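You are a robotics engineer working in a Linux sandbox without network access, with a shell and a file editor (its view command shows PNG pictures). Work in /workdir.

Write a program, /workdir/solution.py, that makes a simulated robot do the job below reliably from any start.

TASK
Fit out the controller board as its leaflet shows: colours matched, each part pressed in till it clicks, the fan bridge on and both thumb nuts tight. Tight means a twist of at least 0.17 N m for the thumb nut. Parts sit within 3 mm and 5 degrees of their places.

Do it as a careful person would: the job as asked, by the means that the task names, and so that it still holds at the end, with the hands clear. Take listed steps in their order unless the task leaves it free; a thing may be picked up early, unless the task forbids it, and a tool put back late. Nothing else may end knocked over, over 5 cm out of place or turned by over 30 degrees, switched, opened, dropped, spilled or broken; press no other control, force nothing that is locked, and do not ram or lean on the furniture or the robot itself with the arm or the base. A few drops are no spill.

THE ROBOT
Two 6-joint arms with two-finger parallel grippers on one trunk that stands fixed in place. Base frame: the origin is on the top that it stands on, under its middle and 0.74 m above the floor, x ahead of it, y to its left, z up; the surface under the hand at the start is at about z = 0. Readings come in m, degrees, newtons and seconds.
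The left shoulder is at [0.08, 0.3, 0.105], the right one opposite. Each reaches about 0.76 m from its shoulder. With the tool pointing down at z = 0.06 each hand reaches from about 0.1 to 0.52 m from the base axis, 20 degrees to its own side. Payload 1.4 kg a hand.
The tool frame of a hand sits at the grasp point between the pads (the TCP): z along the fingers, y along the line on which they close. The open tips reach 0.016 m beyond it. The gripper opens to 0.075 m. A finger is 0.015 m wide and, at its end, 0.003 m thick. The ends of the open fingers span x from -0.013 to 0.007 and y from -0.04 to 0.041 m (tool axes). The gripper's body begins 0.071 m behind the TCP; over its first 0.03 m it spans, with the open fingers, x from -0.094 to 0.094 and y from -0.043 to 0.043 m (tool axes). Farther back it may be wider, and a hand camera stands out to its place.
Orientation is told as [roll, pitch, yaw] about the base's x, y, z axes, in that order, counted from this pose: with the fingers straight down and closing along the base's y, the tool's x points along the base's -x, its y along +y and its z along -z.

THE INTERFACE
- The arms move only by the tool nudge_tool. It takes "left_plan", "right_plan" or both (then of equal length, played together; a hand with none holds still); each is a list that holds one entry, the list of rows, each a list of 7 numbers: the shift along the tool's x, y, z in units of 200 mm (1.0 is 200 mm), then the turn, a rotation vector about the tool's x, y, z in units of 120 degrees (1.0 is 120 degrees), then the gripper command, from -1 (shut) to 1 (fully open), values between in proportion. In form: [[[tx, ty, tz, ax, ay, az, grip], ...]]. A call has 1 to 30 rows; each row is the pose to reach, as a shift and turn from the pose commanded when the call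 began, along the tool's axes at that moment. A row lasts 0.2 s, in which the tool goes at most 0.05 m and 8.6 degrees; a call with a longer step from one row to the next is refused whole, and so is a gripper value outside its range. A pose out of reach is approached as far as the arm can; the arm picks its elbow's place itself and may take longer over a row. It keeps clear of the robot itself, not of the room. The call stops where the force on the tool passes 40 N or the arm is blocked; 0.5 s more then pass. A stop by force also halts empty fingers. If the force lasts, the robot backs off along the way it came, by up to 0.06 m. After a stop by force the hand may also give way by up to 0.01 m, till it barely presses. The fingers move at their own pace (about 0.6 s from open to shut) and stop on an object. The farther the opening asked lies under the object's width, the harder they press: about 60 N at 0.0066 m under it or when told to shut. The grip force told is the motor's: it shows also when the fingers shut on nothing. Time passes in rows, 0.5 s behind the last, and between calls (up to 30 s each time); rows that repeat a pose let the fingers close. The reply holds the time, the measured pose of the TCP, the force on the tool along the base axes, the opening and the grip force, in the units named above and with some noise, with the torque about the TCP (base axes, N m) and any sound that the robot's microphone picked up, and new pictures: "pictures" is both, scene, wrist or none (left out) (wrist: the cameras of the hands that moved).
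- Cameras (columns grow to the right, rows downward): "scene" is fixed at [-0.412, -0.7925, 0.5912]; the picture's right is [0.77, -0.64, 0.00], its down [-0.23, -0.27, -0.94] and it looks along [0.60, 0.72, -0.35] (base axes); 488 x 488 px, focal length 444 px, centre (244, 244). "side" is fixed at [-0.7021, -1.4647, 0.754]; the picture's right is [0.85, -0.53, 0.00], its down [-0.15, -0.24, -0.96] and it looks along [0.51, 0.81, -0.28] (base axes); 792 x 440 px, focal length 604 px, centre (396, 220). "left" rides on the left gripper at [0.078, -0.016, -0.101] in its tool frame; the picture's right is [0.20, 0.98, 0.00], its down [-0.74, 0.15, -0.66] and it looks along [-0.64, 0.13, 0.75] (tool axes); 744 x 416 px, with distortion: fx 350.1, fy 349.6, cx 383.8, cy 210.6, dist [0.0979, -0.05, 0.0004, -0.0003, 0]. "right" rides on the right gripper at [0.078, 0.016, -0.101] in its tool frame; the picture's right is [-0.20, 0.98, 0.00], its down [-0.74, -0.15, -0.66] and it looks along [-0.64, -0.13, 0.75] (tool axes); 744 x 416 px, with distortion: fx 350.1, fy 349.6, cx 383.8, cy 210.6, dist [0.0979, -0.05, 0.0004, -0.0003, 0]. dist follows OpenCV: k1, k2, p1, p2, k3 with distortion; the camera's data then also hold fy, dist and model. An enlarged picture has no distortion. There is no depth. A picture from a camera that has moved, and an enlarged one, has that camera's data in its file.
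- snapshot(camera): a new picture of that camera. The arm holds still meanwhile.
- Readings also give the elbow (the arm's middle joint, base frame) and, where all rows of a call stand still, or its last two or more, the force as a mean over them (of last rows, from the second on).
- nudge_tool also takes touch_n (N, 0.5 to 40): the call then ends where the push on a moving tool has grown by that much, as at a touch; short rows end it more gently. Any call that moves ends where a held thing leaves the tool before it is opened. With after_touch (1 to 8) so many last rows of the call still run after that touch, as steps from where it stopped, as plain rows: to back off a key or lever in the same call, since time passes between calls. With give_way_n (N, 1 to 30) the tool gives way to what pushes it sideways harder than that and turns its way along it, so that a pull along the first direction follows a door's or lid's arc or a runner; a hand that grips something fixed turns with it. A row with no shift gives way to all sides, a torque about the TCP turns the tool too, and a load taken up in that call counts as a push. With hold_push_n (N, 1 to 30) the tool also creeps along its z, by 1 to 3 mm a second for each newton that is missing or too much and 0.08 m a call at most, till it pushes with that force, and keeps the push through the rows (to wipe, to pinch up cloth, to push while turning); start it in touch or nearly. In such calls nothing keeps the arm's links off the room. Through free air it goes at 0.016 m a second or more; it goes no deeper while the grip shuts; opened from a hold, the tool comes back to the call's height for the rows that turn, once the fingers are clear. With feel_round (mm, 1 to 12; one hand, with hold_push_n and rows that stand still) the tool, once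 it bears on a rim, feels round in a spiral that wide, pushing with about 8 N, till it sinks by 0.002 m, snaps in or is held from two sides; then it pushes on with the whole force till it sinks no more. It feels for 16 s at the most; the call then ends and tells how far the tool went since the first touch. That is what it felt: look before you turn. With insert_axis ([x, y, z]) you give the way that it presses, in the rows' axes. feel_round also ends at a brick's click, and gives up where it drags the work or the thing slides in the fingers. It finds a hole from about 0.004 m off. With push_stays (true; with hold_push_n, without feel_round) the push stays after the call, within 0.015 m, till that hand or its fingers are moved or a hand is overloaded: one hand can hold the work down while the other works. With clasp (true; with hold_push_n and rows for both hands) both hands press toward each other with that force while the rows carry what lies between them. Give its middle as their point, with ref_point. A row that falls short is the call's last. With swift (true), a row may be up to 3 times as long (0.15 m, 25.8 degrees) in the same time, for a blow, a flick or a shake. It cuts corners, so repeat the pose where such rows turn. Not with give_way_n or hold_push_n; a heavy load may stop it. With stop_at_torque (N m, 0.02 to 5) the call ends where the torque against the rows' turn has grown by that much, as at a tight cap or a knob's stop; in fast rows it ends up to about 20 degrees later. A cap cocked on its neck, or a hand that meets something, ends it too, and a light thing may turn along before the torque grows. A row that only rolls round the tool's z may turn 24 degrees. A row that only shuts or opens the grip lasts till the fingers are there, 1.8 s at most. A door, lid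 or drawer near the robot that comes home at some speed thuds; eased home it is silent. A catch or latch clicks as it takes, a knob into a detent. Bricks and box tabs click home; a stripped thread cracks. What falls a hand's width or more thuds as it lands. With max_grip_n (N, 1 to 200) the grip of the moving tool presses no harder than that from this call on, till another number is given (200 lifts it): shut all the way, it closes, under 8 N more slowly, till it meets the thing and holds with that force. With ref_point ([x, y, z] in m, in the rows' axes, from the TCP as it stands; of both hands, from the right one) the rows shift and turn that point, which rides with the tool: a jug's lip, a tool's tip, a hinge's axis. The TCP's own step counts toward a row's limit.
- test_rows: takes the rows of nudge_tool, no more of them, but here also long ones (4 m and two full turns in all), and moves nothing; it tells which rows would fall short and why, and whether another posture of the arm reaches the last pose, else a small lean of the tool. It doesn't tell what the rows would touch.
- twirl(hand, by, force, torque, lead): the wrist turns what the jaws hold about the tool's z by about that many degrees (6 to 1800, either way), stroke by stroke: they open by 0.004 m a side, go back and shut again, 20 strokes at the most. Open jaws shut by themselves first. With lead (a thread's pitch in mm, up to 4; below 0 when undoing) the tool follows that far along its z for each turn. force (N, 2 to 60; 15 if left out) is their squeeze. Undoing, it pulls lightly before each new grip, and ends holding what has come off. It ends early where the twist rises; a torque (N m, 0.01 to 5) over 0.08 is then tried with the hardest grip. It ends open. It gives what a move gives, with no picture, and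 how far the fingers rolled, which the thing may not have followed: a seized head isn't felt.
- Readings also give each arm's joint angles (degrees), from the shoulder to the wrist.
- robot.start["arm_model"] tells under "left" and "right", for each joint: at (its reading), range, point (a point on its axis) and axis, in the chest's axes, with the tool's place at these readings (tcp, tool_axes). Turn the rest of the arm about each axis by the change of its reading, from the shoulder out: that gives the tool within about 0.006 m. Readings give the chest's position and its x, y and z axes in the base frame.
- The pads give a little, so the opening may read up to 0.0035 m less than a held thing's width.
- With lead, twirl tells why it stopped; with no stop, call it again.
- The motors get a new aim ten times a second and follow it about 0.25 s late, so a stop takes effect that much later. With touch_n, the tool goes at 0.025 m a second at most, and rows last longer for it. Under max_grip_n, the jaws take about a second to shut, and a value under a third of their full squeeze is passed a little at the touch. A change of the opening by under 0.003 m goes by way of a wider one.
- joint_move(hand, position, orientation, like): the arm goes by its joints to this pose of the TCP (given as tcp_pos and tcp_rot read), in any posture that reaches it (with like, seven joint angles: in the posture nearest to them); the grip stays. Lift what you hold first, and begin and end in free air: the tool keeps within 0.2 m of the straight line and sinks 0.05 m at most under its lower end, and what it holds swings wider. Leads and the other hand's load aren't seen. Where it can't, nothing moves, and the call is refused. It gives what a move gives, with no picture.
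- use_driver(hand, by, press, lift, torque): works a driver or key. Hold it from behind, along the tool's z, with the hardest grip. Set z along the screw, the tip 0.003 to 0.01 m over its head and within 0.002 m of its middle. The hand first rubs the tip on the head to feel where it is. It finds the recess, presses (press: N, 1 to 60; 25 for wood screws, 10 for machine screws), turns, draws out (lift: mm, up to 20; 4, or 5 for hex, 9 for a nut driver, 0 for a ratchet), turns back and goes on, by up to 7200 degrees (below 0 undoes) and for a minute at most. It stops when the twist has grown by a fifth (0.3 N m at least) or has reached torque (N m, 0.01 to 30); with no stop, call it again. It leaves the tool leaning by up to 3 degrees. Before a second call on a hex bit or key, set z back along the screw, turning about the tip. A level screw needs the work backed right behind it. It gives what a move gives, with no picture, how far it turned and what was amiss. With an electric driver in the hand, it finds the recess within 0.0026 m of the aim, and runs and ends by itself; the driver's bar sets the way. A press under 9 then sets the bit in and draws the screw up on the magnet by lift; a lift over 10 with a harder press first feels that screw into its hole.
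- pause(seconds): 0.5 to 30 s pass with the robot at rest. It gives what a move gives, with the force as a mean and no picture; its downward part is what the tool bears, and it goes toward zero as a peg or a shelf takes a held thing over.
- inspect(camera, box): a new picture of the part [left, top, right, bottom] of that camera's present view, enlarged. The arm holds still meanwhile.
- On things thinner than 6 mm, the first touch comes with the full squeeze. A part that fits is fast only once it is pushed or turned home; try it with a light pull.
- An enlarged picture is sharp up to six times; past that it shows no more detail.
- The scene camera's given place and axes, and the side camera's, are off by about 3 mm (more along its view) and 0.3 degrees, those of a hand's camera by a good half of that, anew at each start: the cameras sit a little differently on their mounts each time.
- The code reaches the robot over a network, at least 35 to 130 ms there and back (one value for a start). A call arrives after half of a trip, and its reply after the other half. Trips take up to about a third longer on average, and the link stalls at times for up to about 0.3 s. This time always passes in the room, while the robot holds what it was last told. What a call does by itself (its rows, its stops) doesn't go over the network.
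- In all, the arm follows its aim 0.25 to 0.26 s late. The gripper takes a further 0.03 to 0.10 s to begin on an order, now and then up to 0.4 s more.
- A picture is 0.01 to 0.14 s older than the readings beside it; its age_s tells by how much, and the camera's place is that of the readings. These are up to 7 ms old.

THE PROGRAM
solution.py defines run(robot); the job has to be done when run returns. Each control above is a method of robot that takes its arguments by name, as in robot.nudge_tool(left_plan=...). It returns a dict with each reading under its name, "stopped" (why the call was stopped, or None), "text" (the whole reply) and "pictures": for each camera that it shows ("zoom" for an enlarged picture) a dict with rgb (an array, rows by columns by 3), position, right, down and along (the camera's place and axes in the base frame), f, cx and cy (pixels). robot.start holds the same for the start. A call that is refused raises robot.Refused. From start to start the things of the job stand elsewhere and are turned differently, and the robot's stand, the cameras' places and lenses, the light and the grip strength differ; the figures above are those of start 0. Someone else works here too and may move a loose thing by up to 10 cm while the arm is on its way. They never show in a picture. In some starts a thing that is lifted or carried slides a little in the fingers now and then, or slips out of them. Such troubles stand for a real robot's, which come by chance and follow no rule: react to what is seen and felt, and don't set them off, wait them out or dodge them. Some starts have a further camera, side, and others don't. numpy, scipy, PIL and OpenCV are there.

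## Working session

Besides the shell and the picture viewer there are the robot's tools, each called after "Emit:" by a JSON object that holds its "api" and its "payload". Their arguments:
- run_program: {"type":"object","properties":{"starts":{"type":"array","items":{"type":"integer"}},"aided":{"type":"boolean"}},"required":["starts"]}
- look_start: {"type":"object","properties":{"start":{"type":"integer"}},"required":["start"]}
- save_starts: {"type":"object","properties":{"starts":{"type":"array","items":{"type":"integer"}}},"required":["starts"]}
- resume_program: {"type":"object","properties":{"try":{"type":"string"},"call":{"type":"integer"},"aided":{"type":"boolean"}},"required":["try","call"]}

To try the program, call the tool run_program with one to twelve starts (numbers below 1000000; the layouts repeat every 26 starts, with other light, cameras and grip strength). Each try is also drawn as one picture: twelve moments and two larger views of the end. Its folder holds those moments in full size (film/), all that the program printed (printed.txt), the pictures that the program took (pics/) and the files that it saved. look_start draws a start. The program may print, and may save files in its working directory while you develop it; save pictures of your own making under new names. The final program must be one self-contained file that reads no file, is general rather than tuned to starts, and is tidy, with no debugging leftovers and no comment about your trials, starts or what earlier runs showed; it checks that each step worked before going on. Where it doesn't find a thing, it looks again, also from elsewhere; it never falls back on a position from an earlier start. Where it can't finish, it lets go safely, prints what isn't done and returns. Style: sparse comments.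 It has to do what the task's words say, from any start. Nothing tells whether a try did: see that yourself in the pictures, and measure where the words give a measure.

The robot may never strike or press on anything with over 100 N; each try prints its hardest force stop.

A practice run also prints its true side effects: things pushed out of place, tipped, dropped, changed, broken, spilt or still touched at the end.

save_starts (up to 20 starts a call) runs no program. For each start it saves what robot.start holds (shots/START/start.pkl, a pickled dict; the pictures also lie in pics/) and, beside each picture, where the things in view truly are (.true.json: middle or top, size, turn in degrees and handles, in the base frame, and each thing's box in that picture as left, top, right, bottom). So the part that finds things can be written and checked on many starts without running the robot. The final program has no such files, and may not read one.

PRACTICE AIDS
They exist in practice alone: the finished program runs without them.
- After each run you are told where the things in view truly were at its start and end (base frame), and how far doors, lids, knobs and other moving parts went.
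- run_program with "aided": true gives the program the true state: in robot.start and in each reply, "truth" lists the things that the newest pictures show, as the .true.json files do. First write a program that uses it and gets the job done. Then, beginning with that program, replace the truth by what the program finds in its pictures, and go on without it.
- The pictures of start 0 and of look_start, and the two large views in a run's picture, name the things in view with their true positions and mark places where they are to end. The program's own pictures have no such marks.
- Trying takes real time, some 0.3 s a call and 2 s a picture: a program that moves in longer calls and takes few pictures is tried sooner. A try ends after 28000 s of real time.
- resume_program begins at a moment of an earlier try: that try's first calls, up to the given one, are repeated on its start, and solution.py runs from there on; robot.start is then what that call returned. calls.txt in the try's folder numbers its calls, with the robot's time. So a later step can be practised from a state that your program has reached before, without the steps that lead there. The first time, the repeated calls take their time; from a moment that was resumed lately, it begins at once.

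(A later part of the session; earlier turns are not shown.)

```bash
cd /workdir && cat src/j_look.py
```

```text
# ---------------------------------------------------------------- keeping track of the bench

PARKED = (-40, -10, 90, 85, 90, 0)
SURVEY = ([(turn, 0, 90, 85, 130, -100) for turn in (-20, 15, 50, 80)]
          + [(turn, 0, 90, 85, 50, 100) for turn in (30, 0, -30, -60)])
NARROW = 0.004
Seat = namedtuple("Seat", "kind pose depth needs")


def seat_at(kind, x, y, z=0.0, depth=RIM, needs=None):
    return Seat(kind, frame(place=np.array([x, y, z]) * MM), depth * MM, needs)


SEATS = [
    *(seat_at(kind, x, 44) for kind, x in zip(DRIVERS, COLUMNS)),
    *(seat_at(kind, x, 49, 17.9, 3.9, below) for kind, x, below in zip(HEAT_SINKS, COLUMNS, DRIVERS)),
    *(seat_at(TERMINAL, x, -52) for x in COLUMNS),
    seat_at(RELAY, -4, -8), seat_at(PROCESSOR, -66, -8),
    *(seat_at(kind, x, -8) for kind, x in zip(FUSES, FUSE_COLUMNS)),
    seat_at(BRIDGE, 0, 44, STANDOFF, STUD),
    *(seat_at(NUT, x, y, STANDOFF + STUD - 2.3, 2.3, BRIDGE) for x, y in STUD_PLACES),
]


class Failed(Exception):
    """A step did not work out."""


class Part:
    """A loose part, with the grasps that have failed on it where it lies."""

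    def __init__(self, match):
        self.kind, self.pose, self.merit = match.kind, match.pose, match.merit
        self.banned = set()

    @property
    def middle(self):
        return apply(self.pose, self.kind.shape.centre)


class Bench:
    """Knows where the board, the parts and everything else stand, and moves the arms among them."""

    def __init__(self, robot):
        self.arms = [Arm(robot, side) for side in ("left", "right")]
        self.parts, self.fitted, self.refuted, self.assembly = [], [], [], BOARD.shape
        self.clutter = np.zeros(MAP.shape[:2], np.float32)
        self.calibration = self.working = None

    @property
    def board(self):
        return self.calibration.board

    def bodies(self, without=None):
        return ([(self.assembly, self.board)] + [(ARM_FOOT, arm.foot) for arm in self.arms]
                + [(part.kind.shape, part.pose) for part in self.parts if part is not without])

    def ground(self, without=None):
        return Ground(self.clutter, self.bodies(without))

    def mark_fitted(self, part, pose):
        """Counts the part as one with the board, at this pose in the board's frame."""
        self.parts.remove(part)
        self.fitted.append(part.kind)
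        self.assembly = Shape(self.assembly.pieces + [piece.placed(pose) for piece in part.kind.shape.pieces], 2.0)

    def call_up(self, arm):
        """Parks the other arm, so that this one can work."""
        if self.working is not arm:
            self.park()
        self.working = arm

    def travel(self, arm, joints, hold=None, settle=True):
        """Moves over everything to these joint angles."""
        self.call_up(arm)
        load = apply(hold.pose, hold.part.kind.shape.skin(6)) if hold else np.zeros((0, 3))
        route = self.ground(hold and hold.part).route(arm, arm.joints, joints, max(arm.gap, arm.opening), load)
        try:
            arm.play(route + (arm.settling(joints) if settle else [joints]), pace=0.04 if hold else 0.048)
        except Halted:
            if not hold or hold.kept():
                passed = route[:np.abs(np.array(route) - arm.joints).max(1).argmin()]
                with contextlib.suppress(Halted):
                    arm.play(passed[:-5:-1])
            raise

    def park(self):
        if self.working:
            self.travel(self.working, self.working.posture(PARKED), settle=False)
            self.working = None

    def sweep(self):
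        """Pictures of the whole table from high above."""
        self.park()
        shots = []
        for arm in self.arms:
            arm.opening = NARROW
            for posture in SURVEY:
                with contextlib.suppress(Halted):
                    arm.play([arm.posture(posture)] * 2, pace=0.048)
                    shots.append(arm.snapshot())
            arm.play([arm.posture(PARKED)], pace=0.048)
        return shots

    def look_at_board(self, arm, count):
        """Pictures of the board from postures as unlike each other as can be."""
        options, _ = self.ground().outlooks(arm, self.board[:3, 3], (0.13, 0.2, 0.3))
        options = options[arm.pose_at(options)[:, 2, 3] > 0.12]
        chosen, shots = [arm.posture(posture) for posture in SURVEY], []
        for _ in range(count if len(options) else 0):
            unlikeness = np.linalg.norm((options[:, None] - chosen) * [1, 2, 2, 1, 1, 0.5], axis=2).min(1)
            chosen.append(options[unlikeness.argmax()])
        for joints in sorted(chosen[len(SURVEY):], key=lambda joints: joints[5]):
            with contextlib.suppress(Halted):
                self.travel(arm, joints, settle=False)
                shots.append(arm.snapshot())
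        return shots

    def take_stock(self, shots):
        """Finds the loose parts and whatever else stands on the table."""
        views = [shot.view() for shot in shots]
        wanted = [seat.kind for seat in SEATS]
        for kind in self.fitted:
            wanted.remove(kind)
        self.parts = []
        self.parts += map(Part, survey_parts(views, wanted, self.bodies(), self.refuted))
        self.clutter = clutter_heights(views, self.bodies())
        dev("stock", [(p.kind.name, round(float(p.merit), 2), round(float(p.pose[2, 2]), 2)) for p in self.parts if p.merit < .6 or p.pose[2, 2] < .999], len(self.parts))  #dev

    def prepare(self):
        """Finds the board, calibrates the arms on it and takes stock."""
        for arm in self.arms:
            arm.play([np.r_[arm.joints[0], arm.posture(PARKED)[1:5], arm.joints[5]]])
        for _ in range(2):
            shots = self.sweep()
            for arm in self.arms:
                arm.gains = balance([shot for shot in shots if shot.arm is arm])
                arm.mount_error += measure_mount(arm.first_shot)
                arm.grip(0.02)
                arm.mount_error += measure_mount(arm.zoom(arm.pose[:3, 3], 0.03)) * Y
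            board = locate_board(shots)
            if board is not None:
                break
        else:
            raise Failed("the board was not found")
        self.calibration = Calibration(self.arms, board)
        self.calibration.take(shots, 0.04)
        self.clutter = clutter_heights([shot.view() for shot in shots], self.bodies())
        closer = [shot for arm in self.arms for shot in self.look_at_board(arm, 5)]
        self.calibration.take(closer, 0.04)
        self.calibration.take(shots + closer, 0.015)
        dev_calibration(self)  #dev
        self.take_stock(shots + closer)

    def examine(self, arm, part):
        """Places the part anew by an enlarged picture; tells whether it was there."""
        shape = part.kind.shape
        shot = arm.snapshot() if part.kind is BRIDGE else arm.zoom(part.middle, shape.radius + 0.012)
        others = shot.gripper() + self.bodies(part)
        match = recognise([shot.view()], part.kind, part.middle, part.kind.rests[:1], others)
        if not match or match.merit < 0.8 or not upright(part.pose):
            match = recognise([shot.view()], part.kind, part.middle, part.kind.rests, others, part.pose)
        dev_examine(shot, part, match, others)  #dev
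        if not match or match.merit < 0.5:
            self.refuted.append((part.kind, part.middle))
            return False
        part.pose = min(match.pose @ part.kind.turns, key=lambda pose: np.linalg.norm(step_between(part.pose, pose)[3:]))
        part.merit = match.merit
        return True

    def overlook(self, point, distances, skip=0):
        """Brings a camera over the point, from another side for each one skipped; gives its arm."""
        ground = self.ground()
        options = [(cost + 0.3 * np.abs(joints - arm.joints).max() + 0.5 * (arm is not self.working), arm, joints)
                   for arm in self.arms for joints, cost in zip(*ground.outlooks(arm, point, distances))]
        for _ in range(skip + 1):
            if not options:
                raise Failed("there is no way to look at it")
            _, arm, joints = min(options, key=lambda option: option[0])
            options = [option for option in options if option[1] is not arm or np.abs(option[2] - joints).max() > 50 * DEG]
        arm.opening = NARROW
        self.travel(arm, joints, settle=False)
        return arm

    def search(self, part):
        """Looks round the place where a part was last; gives it up if it isn't there."""
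        shots = []
        for skip in range(3):
            with contextlib.suppress(Failed, Halted):
                shots.append(self.overlook(part.middle * [1, 1, 0], (0.19, 0.25), skip).snapshot())
                for match in survey_parts([shot.view() for shot in shots], [part.kind], self.bodies(part), self.refuted):
                    dev("found again", match.middle / MM, match.merit, match.pose[2, 2])  #dev
                    if match.merit > 0.55 - 0.05 * skip:
                        part.pose, part.merit, part.banned = match.pose, min(match.merit, 0.59), set()
                        return
        self.parts.remove(part)
```

```bash
cd /workdir && cat src/k_job.py
```

```text
# ---------------------------------------------------------------- fitting the parts

HELD = (0.0012, 0.0005, 0.0012, 0.01, 0.035, 0.015)
SLID = (0.0012, 0.0005, 0.003, 0.01, 0.12, 0.015)
SPANS = (4, 3, 2, 1, 0.6)
SIGHT_BIAS = 0.0007
HOPS = np.array([[0, 0], [1.7, 0], [-1.7, 0], [0, 1.4], [0, -1.4]]) * MM
TIGHT = 0.31


class Hold:
    """A part in a hand, with its pose in the tool's frame."""

    def __init__(self, arm, part, grasp, pose):
        self.arm, self.part, self.grasp, self.pose, self.width = arm, part, grasp, pose, grasp.width

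    @property
    def place(self):
        return self.arm.pose @ self.pose

    def kept(self):
        return self.arm.gap > self.width - 0.005

    def joints_for(self, place):
        return self.arm.joints_for(place @ inv(self.pose))


class Job(Bench):
    def __init__(self, robot):
        super().__init__(robot)
        self.hold = None

    def choose(self, part, seat):
        """The cheapest next move for the part that keeps the robot clear of itself."""
        ground = self.ground(part)
        for move in ground.plan(self.arms, part.kind, part.pose, self.board @ seat.pose, part.banned):
            arm, tools = move.arm, np.array([move.source, move.target]) @ move.grasp.tool
            self.call_up(arm)
            arm.opening = move.grasp.opening
            ends = zip(arm.joints_for(shifted(tools, Z * HOVER)), arm.joints_for(tools))
            if all(body_clearance(arm, joints[None], arm.opening) > ROOMY
                   or arm.allows(ground.route(arm, arm.joints, above, arm.opening) + [joints]) for above, joints in ends):
                return move
            part.banned.add((arm, move.grasp.key))
            dev("  refused", arm.side, move.grasp.key, round(move.cost, 1))  #dev
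        raise Failed("there is no way to grasp it")

    def approach(self, part, seat):
        """Hovers over the part until its place and the plan for it hold; gives the move."""
        present = part.merit > 0.6 and upright(part.pose) or self.examine(self.overlook(part.middle, (0.08, 0.13, 0.18)), part)
        for _ in range(4):
            if not present:
                self.search(part)
                raise Failed("it is not where it was")
            move = self.choose(part, seat)
            dev("plan", part.kind.name, move.arm.side, move.grasp.key, "final", move.final, "cost", round(move.cost, 1))  #dev
            arm, part.pose = move.arm, move.source
            with self.trying(part, move):
                self.travel(arm, arm.joints_for(shifted(part.pose @ move.grasp.tool, Z * HOVER)))
            present = self.examine(arm, part)
            change = step_between(move.source, part.pose)
            near = np.linalg.norm(change[:3]) < 0.006 and np.linalg.norm(change[3:]) < 12 * DEG
            if present and near and self.ground(part).costs(arm, part.pose @ move.grasp.tool, arm.opening) < move.cost + 3:
                return move
        raise Failed("its place stays unclear")

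    @contextlib.contextmanager
    def trying(self, part, move):
        """Rules a grasp out if it goes wrong."""
        try:
            yield
        except (Failed, Halted):
            part.banned.add((move.arm, move.grasp.key))
            raise

    def pick(self, part, move):
        arm, grasp = move.arm, move.grasp
        tool = part.pose @ grasp.tool
        above = arm.joints_for(shifted(tool, Z * HOVER))
        with self.trying(part, move):
            miss = arm.home_in([above] + arm.line(arm.pose_at(above), shifted(tool, Z * 0.003)), arm.joints_for(tool))
            if np.linalg.norm((miss + 0.7 * MM * Z) * [0.85, 0.85, 1]) > 0.0037:
                raise Failed("the fingers met something")
            arm.grip(0)
            dev("picked", miss / MM, "gap", arm.gap, "w", grasp.width)  #dev
            if not grasp.width - 0.004 < arm.gap < grasp.opening - SLACK + 0.002:
                raise Failed("the grasp missed")
        shift = (arm.pose[:3, 3] - tool[:3, 3]) @ tool[:3, :3] * [1, 0, 1]
        if grasp.key.skew and arm.gap < grasp.width:
            grasp = grasp_on(part.kind, *grasp.key[:4])
        self.hold = Hold(arm, part, grasp, shifted(inv(grasp.tool), -shift))
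        arm.play(arm.line(tool, shifted(tool, Z * HOVER)))

    def release(self):
        """Lets go where the hand is and draws it up."""
        arm, self.hold = self.working, None
        if arm.opening == 0:
            arm.play([arm.joints], pace=0.05)
            arm.grip(min(arm.gap + 0.008, WIDE_OPEN), max_grip_n=200)
        arm.play(arm.line(arm.pose, shifted(arm.pose, Z * HOVER)))

    def carry(self, place):
        hold = self.hold
        self.travel(hold.arm, hold.joints_for(place), hold)
        if not hold.kept():
            raise Failed("it slipped out")

    def sight(self):
        """Corrects the held part's pose by a picture; gives the board's pose as that picture shows it."""
        hold = self.hold
        arm, kind = hold.arm, hold.part.kind
        middle = apply(hold.place, kind.shape.centre * [1, 1, 0.5])
        shot = arm.snapshot() if kind is BRIDGE else arm.zoom(middle, kind.shape.radius + 0.016)
        view, tool, gripper = shot.view(), shot.tool(), shot.gripper(hold.width)

        others, guess, pivot = gripper + self.bodies(hold.part), tool @ hold.pose, apply(tool, [0, 0, 0.01])
        axes = lever(guess[:3, 3] - pivot) @ np.kron(np.eye(2), tool[:3, :3])
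        fit = Fit([view], kind.shape, guess, HELD, others, SPANS, axes)
        if fit.quality < 0.55:
            slides = [stepped(guess, axes @ [0, 0, slide * MM, 0, turn * DEG, 0]) for turn in (-14, 0, 14) for slide in (0, 4, 8)]
            rival = max((Fit([view], kind.shape, guess, SLID, others, SPANS, axes, start) for start in slides),
                        key=lambda fit: fit.quality)
            dev("  rival", round(fit.quality, 2), round(rival.quality, 2))  #dev
            fit = rival if rival.quality > 1.5 * fit.quality + 0.05 else fit
        host = Fit([view], self.assembly, self.board, (0.003, 0.003, 0.0015, 0.004, 0.004, 0.01),
                   gripper + [(kind.shape, fit.pose)], SPANS)
        dev_sight(self, shot, view, tool, hold.pose, fit, host)  #dev
        hold.pose = inv(tool) @ fit.pose
        return shifted(host.pose, SIGHT_BIAS * unit(middle - view.pose[:3, 3])) if host.count > 40 else self.board

    def set_down(self, place):
        hold = self.hold
        plain = upright(hold.part.pose) and not hold.grasp.key.skew
        self.carry(shifted(place, Z * 0.008))
        if not hold.grasp.key.skew:
            self.sight()
        joints = hold.joints_for(place)
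        hold.arm.play(hold.arm.settling(joints, 0.5) + [hold.arm.pushing(joints, -2 * Z)] * 2)
        hold.part.pose, hold.part.banned = place @ inv(hold.grasp.landing) @ hold.grasp.rest, set()
        hold.part.merit *= plain
        self.release()

    def put_back(self):
        """Sets the held part down on the nearest clear spot."""
        hold = self.hold
        ground, kind = self.ground(hold.part), hold.part.kind
        spots, detours = ground.clearings(kind, hold.place, hold.place, 24)
        places = spots @ hold.grasp.landing
        costs = ground.landing_costs(hold.arm, kind, places, inv(hold.pose), hold.grasp.opening) + detours
        self.set_down(places.reshape(-1, 4, 4)[costs.argmin()] if np.isfinite(costs).any() else hold.part.pose)

    def enter(self, place, depth, attempt):
        """Lowers the held part into its place with a small circling; tells whether it clicked."""
        hold = self.hold
        swing = (2.0 if attempt else 1.5) * MM
        twist = 0.7 * MM * min(attempt, 2) / max(hold.part.kind.shape.radius, 0.04)
        heights = np.r_[np.linspace(depth + 1.5 * MM, depth - 2.5 * MM, 12), np.linspace(depth - 3.5 * MM, -2 * MM, 4)]
        shares = np.r_[np.ones(12), np.linspace(1, 0, 4)]
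        steps = [np.array([share * swing * np.cos(2.4 * k), share * swing * np.sin(2.4 * k), height, 0, 0, share * twist * np.sin(k)])
                 for k, (height, share) in enumerate(zip(heights, shares))]
        text = hold.arm.play(hold.arm.settling(hold.joints_for(shifted(place, Z * (depth + 2.5 * MM))))[:-1]
                             + [hold.joints_for(stepped(place, step)) for step in steps])
        dev("entered", step_between(place, hold.place) / POSE_UNITS, hold.arm.reply[hold.arm.side + "_ft_force"], "snap" in text)  #dev
        return "snap" in text

    def press(self, place, depth):
        """Pushes the held part down, harder and harder while it is in its socket; tells whether it clicked."""
        arm = self.hold.arm
        joints = arm.joints
        for force in (9, 19, 25, 32):
            try:
                text = arm.play([arm.pushing(joints, -Z * force)] * 2)
            except Halted:
                return "snap" in arm.reply["text"]
            dev("  press", force, step_between(place, self.hold.place)[:3] / MM, arm.reply[arm.side + "_ft_force"], [l for l in text.split("\n") if "heard" in l])  #dev
            if "snap" in text:
                return True
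            off = (self.hold.place - place)[:3, 3]
            if force < 15 and np.linalg.norm(off[:2]) > 5 * MM or force > 15 and off[2] > depth - 1.5 * MM:
                break
        return False

    def lies_home(self, seat, turn):
        """Tells by a picture whether the held part is down all over."""
        arm = self.hold.arm
        arm.play([arm.pushing(arm.joints, -2 * Z)] * 2)
        place, corners = self.sight() @ seat.pose @ turn, seat.kind.shape.corners
        dev("  home", step_between(place, self.hold.place) / POSE_UNITS)  #dev
        return np.abs(apply(self.hold.place, corners) - apply(place, corners)).max() < 0.0038

    def roll(self, tool, middle):
        """Joint angles along the free clockwise roll of the tool round the upright line through the middle."""
        hold = self.hold
        turns = np.array([frame(rot(Z * turn * DEG)) for turn in range(240, -241, -8)])
        tools = shifted(turns @ shifted(tool, -middle), middle)
        free = np.flatnonzero(self.ground(hold.part).costs(hold.arm, tools, hold.width + SLACK, 0.002) < 6)
        if not len(free):
            raise Failed("there is no room to turn it")
        runs = np.split(free, np.flatnonzero(np.diff(free) > 1) + 1)
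        return list(hold.arm.joints_for(tools[min(runs, key=lambda run: np.abs(run - 30).min())]))

    def catch_thread(self):
        """Gives the held nut its first turn under a light push; tells by a light pull whether it holds."""
        arm = self.hold.arm
        arm.play([arm.pushing(arm.joints, -4 * Z)] * 2)
        stroke = [arm.joints] + [joints for joints in self.roll(arm.pose, self.hold.place[:3, 3]) if joints[5] > arm.joints[5]]
        arm.play([arm.pushing(joints, -3 * Z) for joints in stroke[:16]])
        low, joints = arm.pose[2, 3], arm.joints
        arm.play([arm.pushing(joints, 5.5 * Z)] * 3)
        dev("  pull", len(stroke), (arm.pose[2, 3] - low) / MM)  #dev
        caught = arm.pose[2, 3] - low < 0.0033
        if caught:
            arm.play([joints])
        return caught

    def tighten(self):
        """Runs the nut down stroke by stroke, then twists it until the wrist feels it tight."""
        arm, width = self.hold.arm, self.hold.width
        middle = np.r_[self.hold.place[:2, 3], self.board[2, 3] + (STANDOFF + 2.4 + 6.5 + 16) * MM]
        tool = frame(rot(Z * (yaw_of(arm.pose) + np.pi)) @ DOWN, middle) @ frame(place=0.002 * X)
        stroke, idle, snug = self.roll(tool, middle), [0.1], False
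        for _ in range(520 // max(len(stroke) - 1, 4)):
            arm.play([arm.joints])
            arm.grip(width + 0.008)
            arm.home_in([joints for joints in stroke[:0:-1] if joints[5] < arm.joints[5]], stroke[0])
            arm.grip(0, max_grip_n=200 if snug else 42)
            if not self.hold.kept():
                raise Failed("the nut is gone")
            if snug:
                for joints, eased in zip(stroke[1:8], np.linspace(0, 0.06, 7)):
                    arm.play([joints] * 3)
                    dev("  twist", arm.twist, np.median(idle))  #dev
                    if arm.twist > np.median(idle) + TIGHT - eased:
                        return
            try:
                arm.play(stroke[8:] if snug else stroke, stop_at_torque=0.15)
                snug = arm.twist > np.median(idle) + 0.12
                idle.append(arm.twist)
            except Halted:
                snug = True
            dev("  stroke", len(stroke), snug, arm.twist, (arm.pose[:3, 3] - middle) / MM)  #dev
        raise Failed("the nut does not get tight")

    def insert(self, seat, target):
        hold, turn = self.hold, inv(self.board @ seat.pose) @ target
        for attempt, hop in enumerate(HOPS):
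            self.carry(shifted(target, Z * (seat.depth + (0.018 if seat.kind in HEAT_SINKS else 0.005))))
            across = unit(hold.arm.pose[:3, 1] * [1, 1, 0])
            place = shifted(self.sight() @ seat.pose @ turn, hop @ [cross(across, Z), across])
            clicked = self.enter(place, seat.depth, attempt)
            if seat.kind is NUT:
                done = self.catch_thread()
            elif seat.kind is BRIDGE:
                done = self.lies_home(seat, turn)
            else:
                done = clicked or self.press(place, seat.depth)
            if not hold.kept():
                raise Failed("it slipped out")
            if done:
                dev_seated(self, seat, turn)  #dev
                break
            hold.arm.play(hold.arm.line(hold.arm.pose, shifted(hold.arm.pose, Z * (seat.depth + 0.004))))
        else:
            raise Failed("it does not go in")
        try:
            if seat.kind is NUT:
                self.tighten()
        finally:
            self.mark_fitted(hold.part, seat.pose @ turn)
            self.release()

    def recover(self):
        """Leaves the hand empty and clear, and finds a part that fell."""
        hold = self.hold
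        for _ in range(2):
            if self.hold and self.hold.kept():
                with contextlib.suppress(Failed, Halted):
                    self.put_back()
        lost = self.hold and self.hold.part
        if lost:
            lost.pose, lost.merit = hold.place, 0
        if self.working and (lost or self.working.pose[2, 3] < 0.07):
            with contextlib.suppress(Halted):
                self.release()
        if lost:
            self.search(lost)

    def fill(self, seat):
        """Gets a part into the seat; gives None, or why that did not work."""
        count, sweeps, trouble = len(self.fitted), 0, "it was not found"
        for _ in range(10):
            loose = [part for part in self.parts if part.kind is seat.kind]
            try:
                if loose:
                    part = min(loose, key=lambda part: (len(part.banned), part.middle @ self.board[:3, 0]))
                    move = self.approach(part, seat)
                    self.pick(part, move)
                    if move.final:
                        return self.insert(seat, move.target)
                    self.set_down(move.target)
                elif sweeps < 2:
                    sweeps += 1
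                    self.take_stock(self.sweep())
            except (Failed, Halted) as error:
                dev("TROUBLE", seat.kind.name, repr(error))  #dev
                trouble = str(error)
                self.recover()
                if len(self.fitted) > count:
                    break
        return trouble


def run(robot):
    job = Job(robot)
    try:
        job.prepare()
    except (Failed, Halted) as error:
        print(f"Nothing is fitted: {error}.")
        return
    for seat in SEATS:
        trouble = job.fill(seat) if seat.needs in (None, *job.fitted) else f"the {seat.needs.name} is missing"
        if trouble:
            print(f"Not done: {seat.kind.name} ({trouble}).")
    job.park()
```

```bash
cd /workdir; cat lg.py q1.py q3.py m.py; grep -n -A40 "CHECKPOINT 14" runs/026_start52/log.txt | cut -c1-220
```

```text
"""short digest of run logs: python lg.py RUN [all]"""
import sys,glob,re
for d in sorted(glob.glob(f'/workdir/runs/{sys.argv[1]}*')):
    print('==',d[14:]); L=open(d+'/log.txt').read().split('\n')
    for l in L:
        t=l.split('] ',1)[-1]; N=lambda s:[float(x) for x in re.findall(r'-?\d+\.?\d*',s)]
        keep=t.startswith(('TROUBLE','NOT','stock','END','found','  refused','calib','NOTE'))
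        if t.startswith('plan'): keep='False' in t or N(t)[-1]>3
        if t.startswith('examine'):
            v=N(t); keep='None' in t or v[1]<.7 or max(map(abs,v[3:6]))>8 or max(map(abs,v[6:9]))>12
        if t.startswith('sight'):
            v=N(t); keep=v[1]<.42 or max(map(abs,v[5:8]))>2.2 or abs(v[9])>4 or max(map(abs,v[11:14]))>3
        if t.startswith('  press 32') or t.startswith('  press 25') and 'snap' not in t: keep=True
        if t.startswith('  pull'): keep=N(t)[1]>2.6
        if keep: print(l[:150 if not t.startswith('calib') else 85])
from devlib import *
from dv import *
import sys
d,L=records(sys.argv[1]); a,b=map(int,sys.argv[2:4])
for n,name,kw,o in L[a:b]:
    side=kw.get('hand') or kw.get('camera') or ('left' if 'left_plan' in kw else 'right')
    rows=len(kw[side+'_plan'][0]) if side+'_plan' in kw else ''
    ex=[l[:150] for l in o['text'].split('\n') if 'reach' in l or 'heard' in l or 'stop' in l]
    print(n,name[:8],side[0],rows,o.get('t',''),o.get(side+'_tcp_pos',''),[round(x) for x in np.delete(o[side+'_joint angles'],2)] if side+'_joint angles' in o else '',o.get(side+'_finger_gap',''),*ex)
import sys
from devlib import *
d,L=records(sys.argv[1]); a,b=map(int,sys.argv[2:4]); side=sys.argv[4]
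for n,name,kw,o in L:
    if a<=n<=b: print(n,name,{k:(len(v[0]) if 'plan' in k else v) for k,v in kw.items() if k not in('pictures','like','position','orientation')},o.get('stopped'),o.get(side+'_tcp_pos'),o.get(side+'_tcp_rot'),o.get(side+'_finger_gap'),o.get(side+'_grip_force'),o.get(side+'_ft_force'),o.get(side+'_wrist_torque'),[l for l in o['text'].split('\n') if 'heard' in l])
import cv2,glob,numpy as np,sys
run=sys.argv[1]; N=sys.argv[2:]
F=[glob.glob(f'/workdir/runs/{run}*/fit{int(n):03d}*')[0] if n.isdigit() else glob.glob(f'/workdir/runs/{run}*/{n}')[0] for n in N]
c=1 if len(F)==1 else 2 if len(F)<=6 else 3; w=min(1500//c,1000); h=w*9//16
I=[cv2.resize(cv2.imread(f),(w,h),interpolation=cv2.INTER_AREA) for f in F]; I+=[I[0]*0]*(-len(I)%c)
cv2.imwrite('/workdir/v/a.png',np.vstack([np.hstack(I[i:i+c]) for i in range(0,len(I),c)]))
144:[331 739s 674] CHECKPOINT 14 call 331
145-[333 742s 680] examine 49 red fuse 0.76 0.66 [-0.6 -5.1  1.7 -2.  -4.   0.7]
146-[335 754s 687] plan red fuse right (0, 1, -1, 95, 0) final False cost 10.7
147-[337 759s 692] examine 50 red fuse 0.84 0.91 [-0.   5.6 -2.   2.   4.   0. ]
148-[337 759s 694] plan red fuse right (0, 1, -1, 45, 0) final False cost 6.7
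149-[339 767s 702] examine 51 red fuse 0.82 0.88 [ 0.2 -0.4  0.7 -0.7 -4.1 -0.5]
150-[339 767s 703] plan red fuse right (0, 1, -1, 65, 0) final False cost 12.3
151-[341 776s 711] examine 52 red fuse 0.86 0.95 [-0.1  0.1  0.2 -0.1  1.  -0. ]
152-[343 784s 714] picked [0.3 1.7 0.3] gap 0.0277 w 0.0288
153-[346 791s 720] sight 53 0.8 147 0.79 567 inhand [-0.   0.1  0.1  0.   0.4  0. ] host [ 0.6  1.5  0.6 -0.   0.1 -0.1]
154-[353 803s 730] examine 54 red fuse 0.86 0.89 [-1.4  1.   0.  -0.  -0.   0.1]
155-[355 813s 737] plan red fuse left (0, 1, 1, -55, 0) final False cost 5.2
156-[359 828s 745] examine 55 red fuse 0.87 0.92 [ 1.4 -3.7  0.3  0.   0.  -0.4]
157-[361 834s 747] picked [-0.6 -0.8  1. ] gap 0.028 w 0.0288
158-[367 853s 762] sight 56 0.65 80 0.74 660 inhand [-1.5  0.2 -0.9  0.1  0.5 -0.1] host [-0.6 -2.1  1.6  0.1  0.1 -0. ]
159-[373 863s 772] examine 57 red fuse 0.5 0.33 [ 13.6   1.8   1.1   4.8  -0.1 -14.4]
160-[376 873s 782] found again [ 208.8 -174.    14.4] 0.4417 1.0
161-[378 880s 794] found again [405.1 -49.7  14.4] 0.4371 1.0
162-[381 891s 807] TROUBLE red fuse Failed('it is not where it was')
163-[425 964s 907] stock [('thumb nut', 0.54, 1.0), ('red fuse', 0.35, 0.0)] 6
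164-[427 997s 928] examine 58 red fuse 0.51 0.24 [ -5.5  -3.9  -4.5 -87.8 -19.9  -3. ]
165-[427 997s 928] plan red fuse left (0, 0, 1, -30, 0) final True cost 1.6
166-[430 1007s 938] examine 59 red fuse 0.59 0.36 [ 15.5   9.3   1.7  -5.4   5.  -87.3]
167-[430 1007s 938] plan red fuse left (0, 1, 1, -20, 0) final True cost 2.2
168-[432 1013s 943] examine 60 red fuse 0.78 0.93 [-23.6  -7.2   6.4 -22.9  81.5   4.3]
169-[432 1013s 943] plan red fuse left (0, 1, 1, -90, 0) final False cost 12.3
170-[434 1019s 948] examine 61 red fuse 0.77 0.86 [-0.3 -0.7  1.5 -0.2  1.4  0. ]
171-[435 1024s 951] TROUBLE red fuse Failed('the fingers met something')
172-[438 1028s 955] examine 62 red fuse 0.79 0.89 [-1.4  0.3  0.4  0.8  0.2  0.1]
173-[438 1028s 955] plan red fuse left (0, 1, 1, -95, 0) final False cost 11.9
174-[440 1033s 960] examine 63 red fuse 0.76 0.88 [ 0.6 -0.1  0.1 -0.6 -0.1 -0. ]
175-[441 1038s 962] TROUBLE red fuse Failed('the fingers met something')
176-[444 1042s 966] examine 64 red fuse 0.79 0.88 [-0.7  0.  -0.1  0.2 -0.2 -0.1]
177-[444 1042s 967] plan red fuse left (0, 1, 1, -100, 0) final False cost 12.5
178-[446 1048s 971] examine 65 red fuse 0.77 0.9 [ 0.6  0.1 -0.1 -0.2 -0.3  0. ]
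179-[449 1056s 976] TROUBLE red fuse Failed('the fingers met something')
180-[452 1060s 982] examine 66 red fuse 0.79 0.89 [-0.5  0.  -0.2  0.6  0.3  0.1]
181-[452 1060s 982] plan red fuse left (0, 1, 1, -110, 0) final False cost 12.8
182-[454 1068s 988] examine 67 red fuse 0.76 0.91 [ 0.8 -0.1 -0.4 -0.1 -0.5 -0.1]
183-[456 1075s 992] TROUBLE red fuse Failed('the fingers met something')
184-[459 1080s 997] examine 68 red fuse 0.79 0.89 [ 0.4 -0.7 -0.1  0.   0.1 -0.1]
```

```bash
cd /workdir && python m.py 026_start52 54 55 56 57 60 61 && python q3.py 026_start52 357 373 left | cut -c1-260
```

```text
357 nudge_tool {'left_plan': 30} None [0.1731, -0.0988, 0.0475] [-3.1, 34.9, 178.3] 0.0383 0.2 [-0.4, -4.3, -0.8] [0.03, 0.03, 0.0] []
358 nudge_tool {'left_plan': 6} None [0.1756, -0.1002, 0.0474] [-4.0, 34.6, 177.8] 0.0383 0.0 [0.2, 3.1, 0.1] [0.02, 0.01, -0.05] []
359 inspect {'camera': 'left', 'box': [252, 100, 495, 235]} None None None None None None None []
360 nudge_tool {'left_plan': 12} None [0.1771, -0.1041, 0.0223] [-4.1, 34.4, 177.4] 0.0383 0.1 [0.1, 0.8, -1.3] [-0.02, 0.01, 0.02] []
361 nudge_tool {'left_plan': 3} None [0.177, -0.1043, 0.0223] [-4.0, 34.4, 177.4] 0.028 60.0 [0.4, 0.0, -0.3] [-0.01, 0.0, 0.01] []
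362 nudge_tool {'left_plan': 3} None [0.1777, -0.102, 0.0393] [-5.1, 34.4, 176.8] 0.028 59.9 [0.2, -0.4, -2.0] [-0.04, -0.02, 0.01] []
363 nudge_tool {'left_plan': 14} None [0.3228, 0.1965, 0.2105] [10.2, 0.1, -118.2] 0.028 60.1 [1.3, -2.1, 0.6] [-0.03, -0.06, 0.02] []
364 nudge_tool {'left_plan': 30} None [0.2618, 0.1405, 0.2074] [-8.3, -5.1, 28.6] 0.028 60.0 [-2.7, 1.1, -3.6] [0.01, -0.04, -0.02] []
365 nudge_tool {'left_plan': 16} None [0.2269, -0.0406, 0.0761] [1.4, -36.6, 13.6] 0.028 60.4 [-0.8, 2.9, -0.5] [0.04, 0.08, -0.05] []
366 nudge_tool {'left_plan': 13} None [0.17, -0.0937, 0.0333] [6.0, -49.1, -4.2] 0.028 59.5 [-0.5, -0.1, 0.4] [-0.01, 0.02, -0.01] []
367 inspect {'camera': 'left', 'box': [224, 61, 543, 240]} None None None None None None None []
368 nudge_tool {'left_plan': 10} None [0.1694, -0.0952, 0.0258] [5.9, -49.6, -4.0] 0.028 60.4 [0.6, 0.5, 1.7] [-0.05, 0.03, 0.0] []
369 nudge_tool {'left_plan': 1} None [0.1694, -0.0937, 0.0265] [6.4, -49.6, -4.4] 0.028 59.5 [1.2, 2.4, -0.8] [-0.02, -0.03, -0.01] []
370 nudge_tool {'left_plan': 3, 'max_grip_n': 200} None [0.1694, -0.0939, 0.0262] [6.3, -49.5, -4.3] 0.036 0.0 [1.3, 1.2, -0.5] [0.01, -0.03, -0.01] []
371 nudge_tool {'left_plan': 3} None [0.1699, -0.0912, 0.045] [8.0, -49.4, -5.6] 0.036 0.1 [0.2, 0.2, -1.9] [-0.06, 0.03, -0.02] []
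372 nudge_tool {'left_plan': 11} None [0.1652, -0.085, 0.087] [3.7, -17.8, -21.2] 0.0278 60.2 [-0.6, -1.1, -0.7] [0.01, 0.0, 0.04] []
373 inspect {'camera': 'left', 'box': [269, 31, 485, 151]} None None None None None None None []
```

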